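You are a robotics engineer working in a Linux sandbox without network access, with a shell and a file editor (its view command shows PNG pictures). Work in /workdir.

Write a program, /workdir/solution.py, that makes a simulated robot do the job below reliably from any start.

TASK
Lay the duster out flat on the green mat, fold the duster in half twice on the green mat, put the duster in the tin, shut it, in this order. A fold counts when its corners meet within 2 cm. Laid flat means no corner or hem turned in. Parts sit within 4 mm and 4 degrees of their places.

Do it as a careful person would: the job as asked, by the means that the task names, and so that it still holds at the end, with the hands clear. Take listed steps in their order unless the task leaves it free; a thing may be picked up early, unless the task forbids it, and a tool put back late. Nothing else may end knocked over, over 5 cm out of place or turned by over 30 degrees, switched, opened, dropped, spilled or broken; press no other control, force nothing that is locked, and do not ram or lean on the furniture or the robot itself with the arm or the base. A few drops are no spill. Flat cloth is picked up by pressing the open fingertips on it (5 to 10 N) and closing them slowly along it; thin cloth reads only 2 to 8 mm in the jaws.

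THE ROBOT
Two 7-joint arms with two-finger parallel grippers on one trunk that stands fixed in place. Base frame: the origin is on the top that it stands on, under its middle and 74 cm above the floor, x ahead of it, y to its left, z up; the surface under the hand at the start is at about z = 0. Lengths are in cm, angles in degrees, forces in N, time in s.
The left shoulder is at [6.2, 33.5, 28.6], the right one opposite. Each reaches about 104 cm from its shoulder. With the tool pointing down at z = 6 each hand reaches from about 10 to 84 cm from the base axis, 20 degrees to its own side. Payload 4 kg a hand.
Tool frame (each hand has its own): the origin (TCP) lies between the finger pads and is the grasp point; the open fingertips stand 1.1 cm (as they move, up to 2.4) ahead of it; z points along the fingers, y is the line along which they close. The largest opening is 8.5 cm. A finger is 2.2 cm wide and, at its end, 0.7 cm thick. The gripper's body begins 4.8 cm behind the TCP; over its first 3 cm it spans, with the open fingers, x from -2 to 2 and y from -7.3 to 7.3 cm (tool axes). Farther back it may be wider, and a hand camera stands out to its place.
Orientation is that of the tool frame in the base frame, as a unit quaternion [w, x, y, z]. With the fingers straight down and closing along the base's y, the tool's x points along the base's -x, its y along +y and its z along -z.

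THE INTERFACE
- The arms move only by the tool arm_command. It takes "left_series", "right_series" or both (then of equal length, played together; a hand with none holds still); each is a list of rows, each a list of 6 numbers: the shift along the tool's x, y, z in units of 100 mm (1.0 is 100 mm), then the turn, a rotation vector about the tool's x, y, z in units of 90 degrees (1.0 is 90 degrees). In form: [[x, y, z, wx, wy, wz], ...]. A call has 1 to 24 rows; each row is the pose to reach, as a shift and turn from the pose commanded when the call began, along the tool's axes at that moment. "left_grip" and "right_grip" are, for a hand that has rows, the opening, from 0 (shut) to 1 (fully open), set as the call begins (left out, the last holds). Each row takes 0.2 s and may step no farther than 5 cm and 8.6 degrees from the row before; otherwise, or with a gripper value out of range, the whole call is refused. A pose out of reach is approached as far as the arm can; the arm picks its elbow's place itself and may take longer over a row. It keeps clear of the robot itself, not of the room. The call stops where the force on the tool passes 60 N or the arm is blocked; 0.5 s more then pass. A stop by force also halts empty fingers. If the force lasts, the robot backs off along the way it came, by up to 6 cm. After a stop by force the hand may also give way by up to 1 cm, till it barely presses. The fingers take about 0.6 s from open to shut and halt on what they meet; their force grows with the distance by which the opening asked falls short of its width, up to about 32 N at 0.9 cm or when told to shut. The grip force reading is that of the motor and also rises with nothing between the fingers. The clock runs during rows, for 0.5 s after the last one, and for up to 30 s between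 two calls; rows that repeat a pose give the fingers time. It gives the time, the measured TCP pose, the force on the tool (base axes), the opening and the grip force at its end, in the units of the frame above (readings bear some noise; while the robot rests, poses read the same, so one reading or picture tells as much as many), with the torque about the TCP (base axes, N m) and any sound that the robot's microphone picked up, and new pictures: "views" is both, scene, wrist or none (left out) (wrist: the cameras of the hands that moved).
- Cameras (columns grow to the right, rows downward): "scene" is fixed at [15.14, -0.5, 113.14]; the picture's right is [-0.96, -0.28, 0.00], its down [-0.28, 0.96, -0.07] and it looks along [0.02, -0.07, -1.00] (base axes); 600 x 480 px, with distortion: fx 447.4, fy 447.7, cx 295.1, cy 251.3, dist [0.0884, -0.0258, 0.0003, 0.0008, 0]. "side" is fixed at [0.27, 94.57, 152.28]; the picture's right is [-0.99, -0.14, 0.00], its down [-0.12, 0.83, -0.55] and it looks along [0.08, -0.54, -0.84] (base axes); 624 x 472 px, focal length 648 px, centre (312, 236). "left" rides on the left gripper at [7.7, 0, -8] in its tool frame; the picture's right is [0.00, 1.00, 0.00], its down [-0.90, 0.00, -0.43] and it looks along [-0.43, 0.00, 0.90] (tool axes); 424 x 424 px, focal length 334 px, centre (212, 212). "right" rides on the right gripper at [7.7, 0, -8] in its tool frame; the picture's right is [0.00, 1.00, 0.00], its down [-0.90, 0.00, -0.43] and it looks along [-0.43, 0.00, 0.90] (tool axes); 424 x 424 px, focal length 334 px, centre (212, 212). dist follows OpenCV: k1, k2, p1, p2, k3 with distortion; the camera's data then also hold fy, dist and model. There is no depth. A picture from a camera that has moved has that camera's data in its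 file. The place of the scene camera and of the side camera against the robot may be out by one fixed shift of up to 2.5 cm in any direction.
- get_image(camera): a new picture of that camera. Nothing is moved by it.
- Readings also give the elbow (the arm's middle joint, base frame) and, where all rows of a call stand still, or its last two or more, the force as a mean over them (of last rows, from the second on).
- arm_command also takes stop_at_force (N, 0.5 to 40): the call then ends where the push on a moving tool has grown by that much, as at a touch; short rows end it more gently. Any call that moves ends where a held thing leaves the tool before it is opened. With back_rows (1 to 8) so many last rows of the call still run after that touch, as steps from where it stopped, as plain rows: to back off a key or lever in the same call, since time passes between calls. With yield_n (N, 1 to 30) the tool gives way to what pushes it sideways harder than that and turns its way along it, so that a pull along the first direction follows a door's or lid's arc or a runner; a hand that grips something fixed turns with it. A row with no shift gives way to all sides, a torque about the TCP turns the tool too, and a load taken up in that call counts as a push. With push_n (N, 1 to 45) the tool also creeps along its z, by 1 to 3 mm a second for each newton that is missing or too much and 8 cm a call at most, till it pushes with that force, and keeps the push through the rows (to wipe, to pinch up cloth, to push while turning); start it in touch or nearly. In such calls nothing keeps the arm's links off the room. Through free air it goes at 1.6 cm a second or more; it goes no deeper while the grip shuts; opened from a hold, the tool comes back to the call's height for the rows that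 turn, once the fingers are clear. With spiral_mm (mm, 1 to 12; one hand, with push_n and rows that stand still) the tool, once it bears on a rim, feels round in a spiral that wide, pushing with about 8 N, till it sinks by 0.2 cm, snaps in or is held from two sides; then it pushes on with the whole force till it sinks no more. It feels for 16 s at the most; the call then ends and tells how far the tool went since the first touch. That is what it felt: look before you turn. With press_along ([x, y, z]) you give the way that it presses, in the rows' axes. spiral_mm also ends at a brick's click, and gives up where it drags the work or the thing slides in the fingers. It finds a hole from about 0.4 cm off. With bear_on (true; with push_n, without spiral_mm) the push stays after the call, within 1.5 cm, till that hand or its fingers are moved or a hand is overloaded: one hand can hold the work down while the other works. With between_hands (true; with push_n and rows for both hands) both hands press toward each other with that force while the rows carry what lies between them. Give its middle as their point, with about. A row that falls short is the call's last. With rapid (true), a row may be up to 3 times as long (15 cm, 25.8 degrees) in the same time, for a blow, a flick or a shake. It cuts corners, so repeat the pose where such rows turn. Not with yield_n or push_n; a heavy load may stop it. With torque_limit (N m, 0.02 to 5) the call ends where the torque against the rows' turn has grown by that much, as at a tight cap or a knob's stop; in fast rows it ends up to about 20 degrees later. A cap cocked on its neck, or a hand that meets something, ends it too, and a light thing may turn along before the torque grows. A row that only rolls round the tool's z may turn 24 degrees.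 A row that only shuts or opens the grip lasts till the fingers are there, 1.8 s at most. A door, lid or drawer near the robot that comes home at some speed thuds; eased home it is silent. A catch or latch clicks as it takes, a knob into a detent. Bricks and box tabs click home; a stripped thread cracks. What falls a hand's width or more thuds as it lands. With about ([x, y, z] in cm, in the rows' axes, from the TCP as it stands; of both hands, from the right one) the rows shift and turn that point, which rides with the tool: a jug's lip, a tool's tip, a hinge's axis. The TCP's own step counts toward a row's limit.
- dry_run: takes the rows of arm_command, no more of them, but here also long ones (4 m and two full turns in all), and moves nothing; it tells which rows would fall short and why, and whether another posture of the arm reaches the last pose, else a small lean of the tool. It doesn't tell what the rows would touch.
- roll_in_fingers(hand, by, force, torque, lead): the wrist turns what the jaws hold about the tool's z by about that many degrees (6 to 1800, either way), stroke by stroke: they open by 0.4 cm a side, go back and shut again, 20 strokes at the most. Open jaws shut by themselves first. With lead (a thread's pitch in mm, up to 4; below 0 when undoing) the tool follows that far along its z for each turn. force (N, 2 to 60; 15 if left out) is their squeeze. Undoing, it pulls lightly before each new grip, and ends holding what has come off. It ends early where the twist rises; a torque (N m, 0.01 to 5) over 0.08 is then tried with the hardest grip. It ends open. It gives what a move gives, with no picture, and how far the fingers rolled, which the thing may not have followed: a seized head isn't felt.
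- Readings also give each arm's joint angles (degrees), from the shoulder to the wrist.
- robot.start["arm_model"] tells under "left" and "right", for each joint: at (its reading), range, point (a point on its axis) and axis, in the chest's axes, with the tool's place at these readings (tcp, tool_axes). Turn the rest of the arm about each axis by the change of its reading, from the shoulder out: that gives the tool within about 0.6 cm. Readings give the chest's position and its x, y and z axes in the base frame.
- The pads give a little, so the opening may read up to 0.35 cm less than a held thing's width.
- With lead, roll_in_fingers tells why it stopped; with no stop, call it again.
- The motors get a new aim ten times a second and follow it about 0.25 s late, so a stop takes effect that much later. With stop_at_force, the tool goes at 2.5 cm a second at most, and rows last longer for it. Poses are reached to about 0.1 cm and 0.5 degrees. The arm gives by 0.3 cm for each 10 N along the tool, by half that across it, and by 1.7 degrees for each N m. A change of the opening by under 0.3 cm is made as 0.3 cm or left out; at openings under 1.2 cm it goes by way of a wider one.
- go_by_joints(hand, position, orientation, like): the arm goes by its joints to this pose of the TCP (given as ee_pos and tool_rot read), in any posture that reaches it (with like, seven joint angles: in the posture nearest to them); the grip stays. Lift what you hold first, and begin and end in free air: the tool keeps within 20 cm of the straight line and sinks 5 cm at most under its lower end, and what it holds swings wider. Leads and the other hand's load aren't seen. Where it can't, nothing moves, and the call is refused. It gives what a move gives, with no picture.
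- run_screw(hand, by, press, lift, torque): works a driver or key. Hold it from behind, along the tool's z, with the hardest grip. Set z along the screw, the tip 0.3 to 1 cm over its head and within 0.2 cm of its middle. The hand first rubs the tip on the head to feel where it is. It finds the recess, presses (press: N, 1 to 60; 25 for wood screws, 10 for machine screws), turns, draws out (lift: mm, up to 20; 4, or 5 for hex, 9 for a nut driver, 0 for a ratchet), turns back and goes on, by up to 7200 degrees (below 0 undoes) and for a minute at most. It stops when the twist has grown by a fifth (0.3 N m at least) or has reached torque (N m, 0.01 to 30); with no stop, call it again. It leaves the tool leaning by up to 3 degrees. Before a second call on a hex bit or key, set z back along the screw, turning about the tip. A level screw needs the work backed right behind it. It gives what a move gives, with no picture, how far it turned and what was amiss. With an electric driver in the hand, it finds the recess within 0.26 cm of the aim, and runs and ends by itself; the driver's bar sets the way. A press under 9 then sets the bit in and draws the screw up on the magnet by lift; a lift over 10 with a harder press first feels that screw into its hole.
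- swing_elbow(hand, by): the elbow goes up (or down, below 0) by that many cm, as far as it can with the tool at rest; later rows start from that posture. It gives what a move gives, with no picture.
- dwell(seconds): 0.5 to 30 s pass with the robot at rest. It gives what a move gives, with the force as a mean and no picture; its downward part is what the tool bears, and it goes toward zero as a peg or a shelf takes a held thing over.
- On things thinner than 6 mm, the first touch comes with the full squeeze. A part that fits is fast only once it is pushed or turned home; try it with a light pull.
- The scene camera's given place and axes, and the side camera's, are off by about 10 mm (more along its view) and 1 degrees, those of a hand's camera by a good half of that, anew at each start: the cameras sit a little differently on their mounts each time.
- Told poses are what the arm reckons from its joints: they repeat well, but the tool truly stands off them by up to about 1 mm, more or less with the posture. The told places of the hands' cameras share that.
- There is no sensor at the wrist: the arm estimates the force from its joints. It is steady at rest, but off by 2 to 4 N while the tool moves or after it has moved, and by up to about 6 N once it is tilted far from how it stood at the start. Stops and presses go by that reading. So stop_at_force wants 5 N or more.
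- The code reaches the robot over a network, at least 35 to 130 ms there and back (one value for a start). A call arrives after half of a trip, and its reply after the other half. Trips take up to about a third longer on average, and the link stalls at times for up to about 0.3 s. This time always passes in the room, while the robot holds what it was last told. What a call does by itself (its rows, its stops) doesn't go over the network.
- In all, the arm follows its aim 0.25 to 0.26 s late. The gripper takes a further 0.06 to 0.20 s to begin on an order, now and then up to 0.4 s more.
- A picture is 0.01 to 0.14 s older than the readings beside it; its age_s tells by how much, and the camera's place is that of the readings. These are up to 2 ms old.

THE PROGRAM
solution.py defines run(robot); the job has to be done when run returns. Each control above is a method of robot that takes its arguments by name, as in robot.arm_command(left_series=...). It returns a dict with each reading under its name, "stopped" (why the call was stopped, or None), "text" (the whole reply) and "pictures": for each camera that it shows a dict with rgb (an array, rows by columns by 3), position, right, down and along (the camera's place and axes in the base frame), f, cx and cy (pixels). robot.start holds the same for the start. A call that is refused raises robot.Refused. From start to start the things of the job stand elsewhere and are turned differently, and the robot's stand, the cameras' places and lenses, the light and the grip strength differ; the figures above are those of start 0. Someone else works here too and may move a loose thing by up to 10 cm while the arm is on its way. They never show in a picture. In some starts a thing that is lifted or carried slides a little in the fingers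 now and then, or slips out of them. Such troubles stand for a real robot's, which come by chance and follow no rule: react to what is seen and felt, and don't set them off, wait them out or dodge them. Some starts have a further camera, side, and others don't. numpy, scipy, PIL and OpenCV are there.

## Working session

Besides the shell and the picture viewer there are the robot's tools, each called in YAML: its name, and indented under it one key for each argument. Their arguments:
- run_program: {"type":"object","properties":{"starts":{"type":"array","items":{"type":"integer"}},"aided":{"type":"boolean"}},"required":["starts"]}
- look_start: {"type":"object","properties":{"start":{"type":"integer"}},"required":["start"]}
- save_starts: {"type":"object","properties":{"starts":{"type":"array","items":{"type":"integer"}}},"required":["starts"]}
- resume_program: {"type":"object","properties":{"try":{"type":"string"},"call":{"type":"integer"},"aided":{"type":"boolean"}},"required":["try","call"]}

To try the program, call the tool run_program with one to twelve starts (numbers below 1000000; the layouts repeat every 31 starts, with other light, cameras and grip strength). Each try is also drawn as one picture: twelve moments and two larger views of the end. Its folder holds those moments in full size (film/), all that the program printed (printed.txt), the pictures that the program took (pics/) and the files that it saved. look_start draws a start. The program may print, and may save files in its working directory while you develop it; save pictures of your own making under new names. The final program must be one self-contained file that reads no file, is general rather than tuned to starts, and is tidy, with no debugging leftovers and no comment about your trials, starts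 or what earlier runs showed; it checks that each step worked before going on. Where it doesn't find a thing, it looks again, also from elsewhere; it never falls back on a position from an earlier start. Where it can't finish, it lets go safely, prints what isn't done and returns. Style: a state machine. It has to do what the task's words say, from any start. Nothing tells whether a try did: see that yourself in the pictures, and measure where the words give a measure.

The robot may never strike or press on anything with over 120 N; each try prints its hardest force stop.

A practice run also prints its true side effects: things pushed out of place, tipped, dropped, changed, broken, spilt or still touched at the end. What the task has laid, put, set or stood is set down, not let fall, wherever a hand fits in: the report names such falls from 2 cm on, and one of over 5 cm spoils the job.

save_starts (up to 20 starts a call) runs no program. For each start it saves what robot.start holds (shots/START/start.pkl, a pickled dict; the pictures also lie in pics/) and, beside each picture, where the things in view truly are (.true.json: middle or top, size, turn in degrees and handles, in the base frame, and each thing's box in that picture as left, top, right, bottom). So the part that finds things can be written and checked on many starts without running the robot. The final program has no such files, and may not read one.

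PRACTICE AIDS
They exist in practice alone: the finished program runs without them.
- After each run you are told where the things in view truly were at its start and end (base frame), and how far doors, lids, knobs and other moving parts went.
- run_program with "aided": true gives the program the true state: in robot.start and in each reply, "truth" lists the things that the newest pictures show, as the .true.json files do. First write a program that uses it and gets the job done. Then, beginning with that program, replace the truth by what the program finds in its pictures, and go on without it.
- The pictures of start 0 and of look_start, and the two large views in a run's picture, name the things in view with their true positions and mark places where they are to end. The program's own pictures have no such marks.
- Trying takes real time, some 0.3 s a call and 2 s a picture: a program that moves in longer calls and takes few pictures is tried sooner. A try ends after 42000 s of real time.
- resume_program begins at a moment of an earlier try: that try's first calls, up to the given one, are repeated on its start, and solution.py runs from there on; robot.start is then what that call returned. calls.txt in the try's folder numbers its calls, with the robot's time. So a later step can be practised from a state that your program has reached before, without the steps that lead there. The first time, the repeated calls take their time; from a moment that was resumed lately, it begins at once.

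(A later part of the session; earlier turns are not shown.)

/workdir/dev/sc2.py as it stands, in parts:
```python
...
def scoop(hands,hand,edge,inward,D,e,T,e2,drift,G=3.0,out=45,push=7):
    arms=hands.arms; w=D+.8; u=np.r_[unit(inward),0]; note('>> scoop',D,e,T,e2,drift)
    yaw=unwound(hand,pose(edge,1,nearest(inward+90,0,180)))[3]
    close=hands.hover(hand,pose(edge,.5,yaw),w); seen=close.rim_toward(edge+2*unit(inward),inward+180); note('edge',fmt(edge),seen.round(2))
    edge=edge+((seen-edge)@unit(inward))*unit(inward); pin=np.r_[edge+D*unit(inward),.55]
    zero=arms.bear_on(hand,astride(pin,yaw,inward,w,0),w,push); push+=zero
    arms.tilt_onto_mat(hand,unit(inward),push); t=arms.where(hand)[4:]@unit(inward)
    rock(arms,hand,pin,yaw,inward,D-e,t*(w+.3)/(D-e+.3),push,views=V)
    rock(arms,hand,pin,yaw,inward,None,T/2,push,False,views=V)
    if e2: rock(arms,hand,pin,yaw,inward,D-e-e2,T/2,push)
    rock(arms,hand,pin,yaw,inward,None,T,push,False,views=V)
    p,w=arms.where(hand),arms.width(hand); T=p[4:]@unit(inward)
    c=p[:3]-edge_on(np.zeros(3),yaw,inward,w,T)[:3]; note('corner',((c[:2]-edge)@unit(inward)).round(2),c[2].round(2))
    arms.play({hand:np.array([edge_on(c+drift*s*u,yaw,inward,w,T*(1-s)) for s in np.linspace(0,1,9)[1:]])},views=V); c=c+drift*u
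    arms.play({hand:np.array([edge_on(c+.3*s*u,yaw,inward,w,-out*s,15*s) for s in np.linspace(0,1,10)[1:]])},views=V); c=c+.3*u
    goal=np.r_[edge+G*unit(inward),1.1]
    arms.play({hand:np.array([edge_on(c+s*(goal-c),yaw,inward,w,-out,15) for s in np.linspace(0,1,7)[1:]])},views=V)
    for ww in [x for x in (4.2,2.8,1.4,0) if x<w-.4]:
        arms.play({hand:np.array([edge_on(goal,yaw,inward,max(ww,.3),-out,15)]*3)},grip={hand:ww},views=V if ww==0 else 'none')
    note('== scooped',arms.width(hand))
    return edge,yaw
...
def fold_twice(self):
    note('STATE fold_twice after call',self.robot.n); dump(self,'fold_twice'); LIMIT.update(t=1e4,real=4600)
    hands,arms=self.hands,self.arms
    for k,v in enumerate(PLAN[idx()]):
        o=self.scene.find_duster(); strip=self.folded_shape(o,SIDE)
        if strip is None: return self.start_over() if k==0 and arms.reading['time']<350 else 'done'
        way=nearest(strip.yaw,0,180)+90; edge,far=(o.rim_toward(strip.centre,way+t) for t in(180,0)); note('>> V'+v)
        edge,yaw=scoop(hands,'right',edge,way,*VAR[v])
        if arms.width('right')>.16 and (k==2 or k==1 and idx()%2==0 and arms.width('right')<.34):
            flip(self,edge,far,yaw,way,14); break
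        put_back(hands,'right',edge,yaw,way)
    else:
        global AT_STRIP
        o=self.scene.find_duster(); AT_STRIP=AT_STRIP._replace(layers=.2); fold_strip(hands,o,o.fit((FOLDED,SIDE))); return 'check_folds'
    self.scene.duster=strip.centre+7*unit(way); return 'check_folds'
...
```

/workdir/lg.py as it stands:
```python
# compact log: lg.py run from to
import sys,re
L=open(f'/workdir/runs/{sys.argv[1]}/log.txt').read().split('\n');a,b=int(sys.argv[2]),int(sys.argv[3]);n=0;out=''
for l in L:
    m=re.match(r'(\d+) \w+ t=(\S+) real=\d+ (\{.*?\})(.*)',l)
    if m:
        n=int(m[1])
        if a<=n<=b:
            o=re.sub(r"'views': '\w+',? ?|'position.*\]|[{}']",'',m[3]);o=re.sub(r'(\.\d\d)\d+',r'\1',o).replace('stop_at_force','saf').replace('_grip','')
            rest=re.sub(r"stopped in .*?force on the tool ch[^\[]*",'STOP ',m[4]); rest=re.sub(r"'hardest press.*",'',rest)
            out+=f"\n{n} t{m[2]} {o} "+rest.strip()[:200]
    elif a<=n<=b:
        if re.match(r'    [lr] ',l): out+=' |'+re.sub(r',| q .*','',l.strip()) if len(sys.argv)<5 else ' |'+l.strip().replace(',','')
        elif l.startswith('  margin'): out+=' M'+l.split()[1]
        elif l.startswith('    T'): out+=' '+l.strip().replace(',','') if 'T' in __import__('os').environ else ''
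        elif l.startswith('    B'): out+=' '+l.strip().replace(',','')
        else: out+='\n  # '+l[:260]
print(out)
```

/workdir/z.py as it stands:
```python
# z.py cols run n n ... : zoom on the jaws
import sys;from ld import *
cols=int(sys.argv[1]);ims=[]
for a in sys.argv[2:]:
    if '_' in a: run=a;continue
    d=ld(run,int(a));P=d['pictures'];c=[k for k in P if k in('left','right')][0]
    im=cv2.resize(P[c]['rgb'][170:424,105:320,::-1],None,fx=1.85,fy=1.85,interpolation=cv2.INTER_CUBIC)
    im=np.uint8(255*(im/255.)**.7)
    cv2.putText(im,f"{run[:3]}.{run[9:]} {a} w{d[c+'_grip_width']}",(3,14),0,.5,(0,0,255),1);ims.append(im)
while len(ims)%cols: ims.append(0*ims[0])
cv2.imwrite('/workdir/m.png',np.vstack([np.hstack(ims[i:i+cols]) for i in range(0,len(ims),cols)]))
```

run_program:
  starts: [0,1,2,3,4,5,10,21,14,15,19,23]
  aided: true

```text
start 0: the program ran to its end; ended at 516 s after 278 calls; force stops 0; side effects: none; picture: runs/034_start0/film.png
truly, at the start (base frame, cm): duster middle [10.2, -13.2, 2.0], its own corners [[6.0, -10.5, 0.1], [10.5, -23.5, 0.1], [14.7, -23.5, 0.1], [12.4, -1.9, 0.3]], 33% lying open; green mat top [15.0, 17.0, 0.2], turned -90.0 degrees; tin top [44.9, -7.2, 0.4], turned 54.0 degrees; tin middle [44.9, -7.2, 2.5], turned 54.0 degrees; tin lid middle [33.5, -42.2, 1.8], turned 7.0 degrees
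truly, at the end (base frame, cm): duster middle [23.9, 5.8, 0.8], its own corners [[16.7, 0.3, 0.9], [18.8, -3.8, 0.1], [17.1, 0.7, 1.1], [19.3, 0.4, 0.8]], 29% lying open; green mat top [15.0, 17.0, 0.2], turned -90.0 degrees; tin top [51.1, -17.2, 0.4], turned 54.0 degrees; tin middle [51.1, -17.2, 2.5], turned 54.0 degrees; tin lid middle [33.5, -42.2, 1.8], turned 7.0 degrees; red battery cover middle [17.5, 64.0, 2.4], turned -90.0 degrees; keypad phone leaflet middle [43.4, 64.0, 13.3], turned -90.0 degrees; new screen middle [24.0, 46.5, 1.3], turned -90.0 degrees; screen rest middle [23.5, 46.5, 0.6], turned -90.0 degrees; yellow scrap tray middle [8.0, 45.5, 1.3], turned -90.0 degrees
fold_twice: row 1 steps farther than a row can; nothing moved
fold_twice: row 1 steps farther than a row can; nothing moved
ENOUGH

start 1: the program ran to its end; ended at 422 s after 214 calls; force stops 0; side effects: none; picture: runs/034_start1/film.png
truly, at the start (base frame, cm): duster middle [5.0, -14.7, 1.8], its own corners [[0.4, -10.9, 0.1], [0.7, -24.5, 0.1], [6.0, -25.1, 3.4], [10.7, -6.0, 0.1]], 35% lying open; green mat top [15.0, 17.0, 0.2], turned -90.0 degrees; tin top [43.7, -6.2, 0.5], turned 14.0 degrees; tin middle [43.8, -6.2, 2.6], turned 14.0 degrees; tin lid middle [40.9, -32.4, 1.8], turned -85.0 degrees
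truly, at the end (base frame, cm): duster middle [23.2, 8.5, 0.7], its own corners [[17.0, 1.8, 0.8], [17.5, 0.5, 0.3], [16.5, 3.0, 1.4], [18.1, 3.3, 1.5]], 27% lying open; green mat top [15.0, 17.0, 0.2], turned -90.0 degrees; tin top [53.9, -6.0, 0.4], turned 1.0 degrees; tin middle [53.9, -6.0, 2.5], turned 1.0 degrees; tin lid middle [40.9, -32.4, 1.8], turned -85.0 degrees; red battery cover middle [17.5, 64.0, 2.4], turned -90.0 degrees; inner frame middle [17.5, 64.0, 2.4], turned -90.0 degrees; keypad phone leaflet middle [43.4, 64.0, 13.3], turned -90.0 degrees; new screen middle [24.0, 46.5, 1.3], turned -90.0 degrees; screen rest middle [23.5, 46.5, 0.6], turned -90.0 degrees; yellow scrap tray middle [8.0, 45.5, 1.3], turned -90.0 degrees
ENOUGH

start 2: the program ran to its end; ended at 358 s after 175 calls; force stops 0; side effects: none; picture: runs/034_start2/film.png
truly, at the start (base frame, cm): duster middle [5.7, -14.9, 1.7], its own corners [[2.1, -11.6, 0.1], [3.3, -24.8, 0.1], [6.3, -25.8, 1.2], [14.4, -6.0, 0.1]], 36% lying open; green mat top [15.0, 17.0, 0.2], turned -90.0 degrees; tin top [42.1, -11.9, 0.4], turned -159.0 degrees; tin middle [42.1, -11.9, 2.5], turned -159.0 degrees; tin lid middle [27.0, -42.7, 1.8], turned 136.0 degrees
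truly, at the end (base frame, cm): duster middle [23.0, 13.7, 0.8], its own corners [[17.0, 1.7, 1.1], [19.1, -1.9, 0.8], [16.0, 25.3, 1.3], [17.6, 28.3, 0.3]], 46% lying open; green mat top [15.0, 17.0, 0.2], turned -90.0 degrees; tin top [46.3, -19.9, 0.4], turned -159.0 degrees; tin middle [46.3, -19.9, 2.5], turned -159.0 degrees; tin lid middle [27.0, -42.7, 1.8], turned 136.0 degrees; red battery cover middle [17.5, 64.0, 2.4], turned -90.0 degrees; inner frame middle [17.5, 64.0, 2.4], turned -90.0 degrees; keypad phone leaflet middle [43.4, 64.0, 13.3], turned -90.0 degrees; new screen middle [24.0, 46.5, 1.3], turned -90.0 degrees; screen rest middle [23.5, 46.5, 0.6], turned -90.0 degrees; yellow scrap tray middle [8.0, 45.5, 1.3], turned -90.0 degrees

start 3: the program ran to its end; ended at 443 s after 215 calls; force stops 0; side effects: none; picture: runs/034_start3/film.png
truly, at the start (base frame, cm): duster middle [9.8, -16.3, 1.7], its own corners [[6.0, -12.4, 0.1], [7.4, -27.2, 0.3], [13.6, -26.5, 0.1], [16.1, -3.4, 0.2]], 40% lying open; green mat top [15.0, 17.0, 0.2], turned -90.0 degrees; tin top [40.0, -9.5, 0.4], turned 107.0 degrees; tin middle [40.0, -9.5, 2.5], turned 107.0 degrees; tin lid middle [31.8, -34.5, 1.8], turned 77.0 degrees
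truly, at the end (base frame, cm): duster middle [23.6, 8.1, 0.7], its own corners [[17.1, 1.5, 0.6], [18.3, -0.9, 0.3], [16.9, 2.6, 1.2], [20.1, 1.2, 1.7]], 29% lying open; green mat top [15.0, 17.0, 0.2], turned -90.0 degrees; tin top [54.1, -9.3, 0.4], turned 90.0 degrees; tin middle [54.1, -9.3, 2.5], turned 90.0 degrees; tin lid middle [31.8, -34.5, 1.8], turned 77.0 degrees; keypad phone leaflet middle [43.4, 64.0, 13.3], turned -90.0 degrees; new screen middle [24.0, 46.5, 1.3], turned -90.0 degrees; screen rest middle [23.5, 46.5, 0.6], turned -90.0 degrees; yellow scrap tray middle [8.0, 45.5, 1.3], turned -90.0 degrees
ENOUGH

start 4: the program ran to its end; ended at 413 s after 217 calls; force stops 0; side effects: none; picture: runs/034_start4/film.png
truly, at the start (base frame, cm): duster middle [9.5, -15.5, 1.7], its own corners [[5.4, -13.0, 0.1], [11.1, -24.6, 0.6], [14.1, -25.8, 0.5], [13.3, -2.4, 0.1]], 39% lying open; green mat top [15.0, 17.0, 0.2], turned -90.0 degrees; tin top [41.3, -15.0, 0.4], turned -140.0 degrees; tin middle [41.3, -15.0, 2.5], turned -140.0 degrees; tin lid middle [27.8, -41.8, 1.8], turned -78.0 degrees
truly, at the end (base frame, cm): duster middle [22.4, 19.5, 0.8], its own corners [[12.8, 14.7, 0.3], [22.0, 24.7, 0.7], [15.4, 26.7, 0.9], [17.4, 29.0, 0.4]], 33% lying open; green mat top [15.0, 17.0, 0.2], turned -90.0 degrees; tin top [47.4, -21.1, 0.4], turned -141.0 degrees; tin middle [47.4, -21.1, 2.5], turned -141.0 degrees; tin lid middle [27.8, -41.8, 1.8], turned -78.0 degrees; red battery cover middle [17.5, 64.0, 2.4], turned -90.0 degrees; inner frame middle [17.5, 64.0, 2.4], turned -90.0 degrees; keypad phone leaflet middle [43.4, 64.0, 13.3], turned -90.0 degrees; new screen middle [24.0, 46.5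, 1.3], turned -90.0 degrees; screen rest middle [23.5, 46.5, 0.6], turned -90.0 degrees; yellow scrap tray middle [8.0, 45.5, 1.3], turned -90.0 degrees
spread: the duster slipped out of the fingers
ENOUGH

start 5: the program ran to its end; ended at 487 s after 253 calls; force stops 0; side effects: none; picture: runs/034_start5/film.png
truly, at the start (base frame, cm): duster middle [7.7, -16.3, 1.8], its own corners [[2.5, -15.2, 0.1], [7.8, -26.5, 0.1], [8.5, -26.4, 0.5], [12.1, -3.9, 0.1]], 30% lying open; green mat top [15.0, 17.0, 0.2], turned -90.0 degrees; tin top [45.0, -8.5, 0.4], turned -13.0 degrees; tin middle [45.0, -8.5, 2.5], turned -13.0 degrees; tin lid middle [37.2, -36.5, 1.8], turned -63.0 degrees
truly, at the end (base frame, cm): duster middle [23.7, 8.1, 0.8], its own corners [[17.3, 1.4, 1.1], [19.9, 1.1, 3.6], [18.9, 3.2, 0.7], [20.3, 2.2, 2.8]], 28% lying open; green mat top [15.0, 17.0, 0.2], turned -90.0 degrees; tin top [53.1, -8.6, 0.4], turned 0.0 degrees; tin middle [53.1, -8.6, 2.5], turned 0.0 degrees; tin lid middle [37.2, -36.5, 1.8], turned -63.0 degrees; red battery cover middle [17.5, 64.0, 2.4], turned -90.0 degrees; inner frame middle [17.5, 64.0, 2.4], turned -90.0 degrees; keypad phone leaflet middle [43.4, 64.0, 13.3], turned -90.0 degrees; new screen middle [24.0, 46.5, 1.3], turned -90.0 degrees; screen rest middle [23.5, 46.5, 0.6], turned -90.0 degrees; yellow scrap tray middle [8.0, 45.5, 1.3], turned -90.0 degrees
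fold_twice: row 1 steps farther than a row can; nothing moved
ENOUGH

start 10: the program ran to its end; ended at 509 s after 261 calls; force stops 0; side effects: none; picture: runs/034_start10/film.png
truly, at the start (base frame, cm): duster middle [7.4, -15.2, 1.6], its own corners [[7.5, -13.6, 0.1], [4.7, -24.4, 0.4], [7.4, -26.1, 0.1], [15.8, -4.5, 0.1]], 36% lying open; green mat top [15.0, 17.0, 0.2], turned -90.0 degrees; tin top [42.0, -10.4, 0.4], turned 20.0 degrees; tin middle [42.0, -10.4, 2.5], turned 20.0 degrees; tin lid middle [32.5, -38.0, 1.8], turned -82.0 degrees
truly, at the end (base frame, cm): duster middle [22.9, 14.0, 0.6], its own corners [[17.0, 1.4, 0.8], [17.3, 28.9, 0.3], [14.6, 24.8, 0.3], [19.8, -1.6, 0.3]], 52% lying open; green mat top [15.0, 17.0, 0.2], turned -90.0 degrees; tin top [50.2, -18.5, 0.4], turned 20.0 degrees; tin middle [50.2, -18.5, 2.5], turned 20.0 degrees; tin lid middle [32.5, -38.0, 1.8], turned -82.0 degrees; keypad phone leaflet middle [43.4, 64.0, 13.3], turned -90.0 degrees; new screen middle [24.0, 46.5, 1.3], turned -90.0 degrees; screen rest middle [23.5, 46.5, 0.6], turned -90.0 degrees; yellow scrap tray middle [8.0, 45.5, 1.3], turned -90.0 degrees
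fold_twice: row 1 steps farther than a row can; nothing moved

start 21: the program ran to its end; ended at 443 s after 216 calls; force stops 0; side effects: none; picture: runs/034_start21/film.png
truly, at the start (base frame, cm): duster middle [9.9, -14.8, 1.7], its own corners [[5.4, -10.1, 0.1], [6.1, -22.1, 1.2], [11.0, -24.4, 3.0], [14.9, -2.1, 0.1]], 35% lying open; green mat top [15.0, 17.0, 0.2], turned -90.0 degrees; tin top [45.0, -9.9, 0.4], turned 134.0 degrees; tin middle [45.0, -9.9, 2.5], turned 134.0 degrees; tin lid middle [42.0, -38.3, 1.8], turned 36.0 degrees
truly, at the end (base frame, cm): duster middle [23.5, 7.7, 0.7], its own corners [[17.1, 1.2, 0.4], [17.9, 0.0, 0.3], [17.0, 1.8, 0.6], [18.3, 0.8, 0.7]], 26% lying open; green mat top [15.0, 17.0, 0.2], turned -90.0 degrees; tin top [53.1, -10.0, 0.4], turned 89.0 degrees; tin middle [53.1, -10.0, 2.5], turned 89.0 degrees; tin lid middle [42.0, -38.3, 1.8], turned 36.0 degrees; red battery cover middle [17.5, 64.0, 2.4], turned -90.0 degrees; keypad phone leaflet middle [43.4, 64.0, 13.3], turned -90.0 degrees; new screen middle [24.0, 46.5, 1.3], turned -90.0 degrees; screen rest middle [23.5, 46.5, 0.6], turned -90.0 degrees; yellow scrap tray middle [8.0, 45.5, 1.3], turned -90.0 degrees
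ENOUGH

start 14: the program ran to its end; ended at 446 s after 224 calls; force stops 0; side effects: none; picture: runs/034_start14/film.png
truly, at the start (base frame, cm): duster middle [11.2, -17.8, 1.9], its own corners [[6.4, -14.6, 0.1], [10.1, -27.7, 0.6], [17.0, -27.5, 0.2], [15.0, -5.8, 0.2]], 35% lying open; green mat top [15.0, 17.0, 0.2], turned -90.0 degrees; tin top [42.4, -2.8, 0.5], turned -135.0 degrees; tin middle [42.5, -2.8, 2.6], turned -135.0 degrees; tin lid middle [23.4, -43.1, 1.8], turned 97.0 degrees
truly, at the end (base frame, cm): duster middle [23.6, 7.9, 0.7], its own corners [[17.1, 1.1, 0.7], [17.8, -0.7, 0.9], [17.1, 2.2, 1.2], [19.5, 1.2, 1.2]], 27% lying open; green mat top [15.0, 17.0, 0.2], turned -90.0 degrees; tin top [50.6, -18.9, 0.4], turned -135.0 degrees; tin middle [50.6, -18.9, 2.5], turned -135.0 degrees; tin lid middle [23.4, -43.1, 1.8], turned 97.0 degrees; red battery cover middle [17.5, 64.0, 2.4], turned -90.0 degrees; inner frame middle [17.5, 64.0, 2.4], turned -90.0 degrees; keypad phone leaflet middle [43.4, 64.0, 13.3], turned -90.0 degrees; new screen middle [24.0, 46.5, 1.3], turned -90.0 degrees; screen rest middle [23.5, 46.5, 0.6], turned -90.0 degrees; yellow scrap tray middle [8.0, 45.5, 1.3], turned -90.0 degrees
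ENOUGH

start 15: the program ran to its end; ended at 709 s after 365 calls; force stops 0; side effects: none; picture: runs/034_start15/film.png
truly, at the start (base frame, cm): duster middle [8.5, -16.4, 1.4], its own corners [[6.7, -13.1, 0.1], [5.7, -26.5, 0.1], [8.9, -26.9, 0.1], [12.5, -7.2, 0.1]], 32% lying open; green mat top [15.0, 17.0, 0.2], turned -90.0 degrees; tin top [40.8, -14.2, 0.4], turned -88.0 degrees; tin middle [40.8, -14.2, 2.5], turned -88.0 degrees; tin lid middle [41.6, -40.0, 1.8], turned 34.0 degrees
truly, at the end (base frame, cm): duster middle [23.2, 6.4, 1.0], its own corners [[16.1, 0.7, 0.7], [19.7, -3.8, 2.6], [17.7, 8.0, 0.7], [20.0, 0.6, 1.8]], 28% lying open; green mat top [15.0, 17.0, 0.2], turned -90.0 degrees; tin top [53.0, -16.3, 0.4], turned -91.0 degrees; tin middle [53.0, -16.3, 2.5], turned -91.0 degrees; tin lid middle [41.6, -40.0, 1.8], turned 34.0 degrees; red battery cover middle [17.5, 64.0, 2.4], turned -90.0 degrees; inner frame middle [17.5, 64.0, 2.4], turned -90.0 degrees; keypad phone leaflet middle [43.4, 64.0, 13.3], turned -90.0 degrees; new screen middle [24.0, 46.5, 1.3], turned -90.0 degrees; screen rest middle [23.5, 46.5, 0.6], turned -90.0 degrees; yellow scrap tray middle [8.0, 45.5, 1.3], turned -90.0 degrees
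ENOUGH

start 19: the program ran to its end; ended at 360 s after 173 calls; force stops 0; side effects: none; picture: runs/034_start19/film.png
truly, at the start (base frame, cm): duster middle [11.2, -17.8, 1.9], its own corners [[6.4, -14.6, 0.1], [10.1, -27.7, 0.6], [17.0, -27.5, 0.2], [15.0, -5.8, 0.2]], 35% lying open; green mat top [15.0, 17.0, 0.2], turned -90.0 degrees; tin top [32.1, -17.3, 0.4], turned -89.0 degrees; tin middle [32.1, -17.3, 2.5], turned -89.0 degrees; tin lid middle [29.7, -44.0, 1.8], turned 13.0 degrees
truly, at the end (base frame, cm): duster middle [22.6, 13.7, 0.9], its own corners [[17.1, 1.1, 0.3], [18.5, -1.8, 1.1], [15.3, 25.3, 0.7], [17.3, 28.7, 0.3]], 44% lying open; green mat top [15.0, 17.0, 0.2], turned -90.0 degrees; tin top [40.0, -21.2, 0.4], turned -89.0 degrees; tin middle [40.0, -21.2, 2.5], turned -89.0 degrees; tin lid middle [29.7, -44.0, 1.8], turned 13.0 degrees; keypad phone leaflet middle [43.4, 64.0, 13.3], turned -90.0 degrees; new screen middle [24.0, 46.5, 1.3], turned -90.0 degrees; screen rest middle [23.5, 46.5, 0.6], turned -90.0 degrees; yellow scrap tray middle [8.0, 45.5, 1.3], turned -90.0 degrees

start 23: the program ran to its end; ended at 524 s after 273 calls; force stops 0; side effects: none; picture: runs/034_start23/film.png
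truly, at the start (base frame, cm): duster middle [4.2, -16.0, 2.0], its own corners [[-1.2, -15.0, 0.8], [3.2, -25.9, 0.1], [3.2, -25.8, 0.3], [8.8, -6.4, 0.1]], 22% lying open; green mat top [15.0, 17.0, 0.2], turned -90.0 degrees; tin top [35.8, -15.5, 0.4], turned 90.0 degrees; tin middle [35.8, -15.5, 2.5], turned 90.0 degrees; tin lid middle [42.3, -41.8, 1.8], turned 168.0 degrees
truly, at the end (base frame, cm): duster middle [22.8, 13.9, 0.7], its own corners [[19.8, -1.5, 1.7], [17.0, 1.7, 0.5], [17.6, 29.2, 0.5], [15.0, 24.7, 2.0]], 51% lying open; green mat top [15.0, 17.0, 0.2], turned -90.0 degrees; tin top [39.7, -19.5, 0.4], turned 90.0 degrees; tin middle [39.7, -19.5, 2.5], turned 90.0 degrees; tin lid middle [42.3, -41.8, 1.8], turned 168.0 degrees; red battery cover middle [17.5, 64.0, 2.4], turned -90.0 degrees; inner frame middle [17.5, 64.0, 2.4], turned -90.0 degrees; keypad phone leaflet middle [43.4, 64.0, 13.3], turned -90.0 degrees; new screen middle [24.0, 46.5, 1.3], turned -90.0 degrees; screen rest middle [23.5, 46.5, 0.6], turned -90.0 degrees; yellow scrap tray middle [8.0, 45.5, 1.3], turned -90.0 degrees
fold_twice: row 1 steps farther than a row can; nothing moved
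```

```bash
cd /workdir; for s in 0 1 2 3 4 5 10 21 14 15 19 23; do echo "== $s: $(grep -E '^>> V|== scooped|REFUSED|STATE (fold|check)' runs/034_start$s/log.txt | sed 's/STATE //; s/ after call /@/; s/ t [0-9.]*$//; s/>> //; s/== scooped /w/; s/ arm_command REFUSED.*/ REF/' | tr '\n' ' ')"; done; python3 t18.py 034 | grep -E 'runs|flat|f1@' | tr '\n' ' ' | sed 's/runs/\nruns/g' | cut -c1-190
```

```text
== 0: fold_once@110 fold_twice@137 VA 154 REF fold_twice@157 VA 172 REF fold_twice@175 VA w0.16 VB w0.04 VE w0.0 check_folds@276 
== 1: fold_once@99 fold_twice@126 VD w0.0 VC w0.0 VF w0.0 check_folds@210 
== 2: fold_once@102 fold_twice@129 VB w0.25 VG w0.0 
== 3: fold_once@98 fold_twice@125 VC w0.0 VD w0.0 VB w0.0 check_folds@211 
== 4: 51 REF fold_once@118 fold_twice@145 VG w0.0 VA w0.0 VE w0.17 check_folds@215 
== 5: fold_once@100 fold_twice@127 VB w0.16 VD 165 REF fold_twice@168 VB w0.13 VD w0.0 VF w0.0 check_folds@251 
== 10: fold_once@169 fold_twice@196 VA 213 REF fold_twice@216 VA w0.25 VG w0.0 
== 21: fold_once@99 fold_twice@126 VD w0.14 VB w0.14 VE w0.14 check_folds@212 
== 14: fold_once@109 fold_twice@136 VC w0.17 VA w0.0 VF w0.0 check_folds@220 
== 15: 35 go_by_joints REFUSED it found no way there; nothing moved fold_once@232 fold_twice@259 VG w0.0 VB w0.19 VD w0.0 check_folds@363 
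== 19: fold_once@101 fold_twice@128 VB w0.24 VC w0.0 
== 23: fold_once@202 fold_twice@229 VA w0.15 VD 268 REF fold_twice@271 

runs/034_start0   flat@110 0.99 z[0.3, 0.3, 0.8, 0.3]   f1@137 [0.1 0.8]   f1@157 [0.5 0.8]   f1@175 [1.2 1.9] 
runs/034_start1   flat@99 0.97 z[0.3, 0.3, 1.1, 0.3]   f1@126 [0.4 1.5] 
runs/034_start2   flat@102 0.97 z[0.3, 0.7, 1.0, 1.4]   f1@129 [0.5 1.4] 
runs/034_start3   flat@98 0.98 z[0.3, 0.6, 0.9, 1.2]   f1@125 [0.2 1.2] 
runs/034_start4   flat@118 0.98 z[0.8, 0.8, 0.8, 0.3]   f1@145 [0.5 0.7] 
runs/034_start5   flat@100 0.98 z[0.3, 0.8, 0.7, 0.3]   f1@127 [0.2 0.6]   f1@168 [1.1 2.4] 
runs/034_start10   flat@169 0.98 z[0.3, 1.8, 0.3, 0.3]   f1@196 [0.3 0.6]   f1@216 [1.6 2.1] 
runs/034_start14   flat@109 0.98 z[0.3, 1.0, 1.0, 0.3]   f1@136 [0.7 0.8] 
runs/034_start15   flat@232 0.97 z[0.3, 3.0, 0.6, 0.3]   f1@259 [0.4 3.2] 
runs/034_start19   flat@101 0.98 z[1.0, 1.1, 0.7, 0.3]   f1@128 [0.5 1. ] 
runs/034_start21   flat@99 0.99 z[0.7, 0.3, 0.8, 0.3]   f1@126 [0.2 0.5] 
runs/034_start23   flat@202 0.98 z[1.8, 0.3, 0.3, 2.6]   f1@229 [2.1 3.1]   f1@271 [4.4 5.4] 
```

```bash
cd /workdir && T=1 python3 lg.py 034_start19 133 152 | sed 's/ B tin.*//' | cut -c1-210; ls runs/034_start19/r1[3-7]*.pkl | sed 's/.*\/r//; s/.pkl//' | tr '\n' ' '
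```

```text
133 t292.6 right: 0.72  |r [18.64 0.93 13.8] F [-0.1 -0.2 1.0] w 6.24 0.1
134 t293.3   |r [18.64 0.95 13.82] F [0.0 -0.2 1.0] w 6.24 0.0 T [[17.1 1.2 0.3] [17.3 1.2 1.3] [16.8 28.7 0.7] [17.1 28.7 0.3]] top 1.7 open 0.5
  # == hover [. right [23.7, 1.0, 0.5, 0.4, 0.0, 0.0] 6.20] -> Outline(a0.135 open0.48 [Tip([16.6, 1.1] 43 q0.97)])
  # edge [23.7, 1.0] [23.65  1.07]
135 t295.3 right: 0.72  |r [23.65 3.32 3.23] F [0.2 0.5 0.4] w 6.24 0.0
136 t296.7 saf: 5 STOP |r [23.65 3.32 2.17] F [0.9 1.2 2.1] w 6.24 0.6
137 t297.7 push_n: 7.4  |r [23.66 3.5 2.06] F [0.9 1.1 6.6] M [-0.08 0.34 0.05] w 6.32 1.5
138 t299.8 push_n: 7.4  |r [23.68 2.72 2.25] F [-0.2 -1.7 8.3] M [-0.41 0.4 -0.06] w 6.44 2.7
139 t301.1 push_n: 7.4  |r [23.69 3.16 2.15] F [-0.9 0.7 6.3] M [-0.28 0.08 -0.15] w 6.32 1.3
  # == tilt_onto_mat [. right [-0.0, 1.0] 7.40] -> 0.39
140 t302.5 right: 0.55, push_n: 7.4  |r [23.67 3.63 2.5] F [0.4 -5.0 8.6] M [-0.39 -0.1 0.06] w 4.88 3.8 T [[17.1 1.2 0.3] [17.4 1.3 1.3] [16.8 28.7 0.7] [17.1 28.7 0.3]] top 1.7 open 0.5
  #    pinz 0.64 tilt -4.7 slip -0.24 M4.0
141 t304.9 push_n: 7.4  |r [23.59 5.36 2.92] F [0.0 5.5 7.1] M [-0.2 0.12 -0.13] w 4.88 2.0 T [[17.1 1.2 0.3] [17.6 1.4 1.5] [16.8 28.7 0.7] [17.1 28.7 0.3]] top 2.5 open 0.49
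  #    pinz 0.69 tilt 16.6 slip 0.62 M3.2
142 t307.1 push_n: 7.4  |r [23.61 5.44 2.71] F [-0.3 1.6 3.6] M [-0.16 0.1 -0.12] w 4.96 0.1 T [[17.1 1.2 0.3] [18.1 0.8 2.3] [16.4 27.6 0.8] [17.1 28.7 0.3]] top 3.3 open 0.48
  #    pinz 0.09 tilt 36.5 slip -0.36
  # corner 1.18 2.57 M2.9
143 t309.2   |r [23.56 4.92 4.43] F [-0.8 1.4 0.1] w 4.72 0.0 T [[17.1 1.2 0.3] [18.1 0.9 2.0] [16.3 27.6 0.8] [17.1 28.7 0.3]] top 3.2 open 0.49
144 t311.6   |r [24.18 3.23 5.67] F [-1.0 0.8 0.2] w 4.72 0.1 T [[17.1 1.2 0.3] [18.4 0.9 1.9] [16.3 27.6 0.8] [17.1 28.7 0.3]] top 3.0 open 0.49
145 t313.4   |r [24.15 4.44 4.18] F [-2.3 0.6 0.4] w 4.72 0.1 T [[17.1 1.2 0.3] [18.8 0.9 2.0] [16.3 27.6 0.8] [17.1 28.7 0.3]] top 2.9 open 0.49
146 t314.6 right: 0.49  |r [24.13 4.12 4.04] F [-2.2 0.2 0.8] w 4.2 0.0
147 t315.7 right: 0.32  |r [24.18 3.51 3.6] F [-0.5 0.2 2.0] w 2.8 0.0
148 t316.9 right: 0.16  |r [24.32 3.0 3.17] F [-0.1 0.9 1.7] w 1.4 0.1
149 t318.1 right: 0.0  |r [24.22 2.6 2.83] F [-0.3 1.6 1.9] w 0.24 25.8 T [[17.1 1.2 0.3] [19.8 0.9 1.6] [16.3 27.6 0.8] [17.1 28.7 0.3]] top 2.3 open 0.49
  # == scooped 0.24
150 t319.2 right: 0.29  |r [24.25 3.38 3.91] F [-0.6 1.6 -0.1] w 2.56 0.0 M2.4
151 t322.4   |r [24.22 1.39 13.37] F [-0.3 -0.6 -1.1] w 2.56 0.0 M9.1
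152 t324.7 right: 1.0  |r [18.3 14.85 37.81] F [1.0 2.0 -0.3] w 8.52 0.0
132 134 140 141 142 143 144 145 149 153 155 161 162 163 164 165 166 169 173 
```

```bash
cd /workdir && ls && python3 z.py 4 034_start19 140 141 142 143 144 145 149
```

```text
__pycache__
cal1.pkl
cal31.pkl
cal35.pkl
cal4.pkl
cal8.pkl
common.py
dev
dev_016
dev_025
dev_028
dev_029
dev_030
dev_031
drift.py
e.py
e1.py
e2.py
f19.txt
f3.txt
ff.sh
final.py
k1.py
ld.py
lg.py
m.png
m0.png
m1.png
m2.png
mk.sh
mon.py
o.py
off.py
pics
runs
shots
show.py
show2.py
solution.py
st.py
start0
sub.py
t1.py
t10.py
t11.py
t12.py
t13.py
t14.py
t15.py
t16.py
t17.py
t18.py
t2.py
t3.py
t4.py
t5.py
t6.py
t7.py
t8.py
t9.py
v.py
w.py
z.py
```

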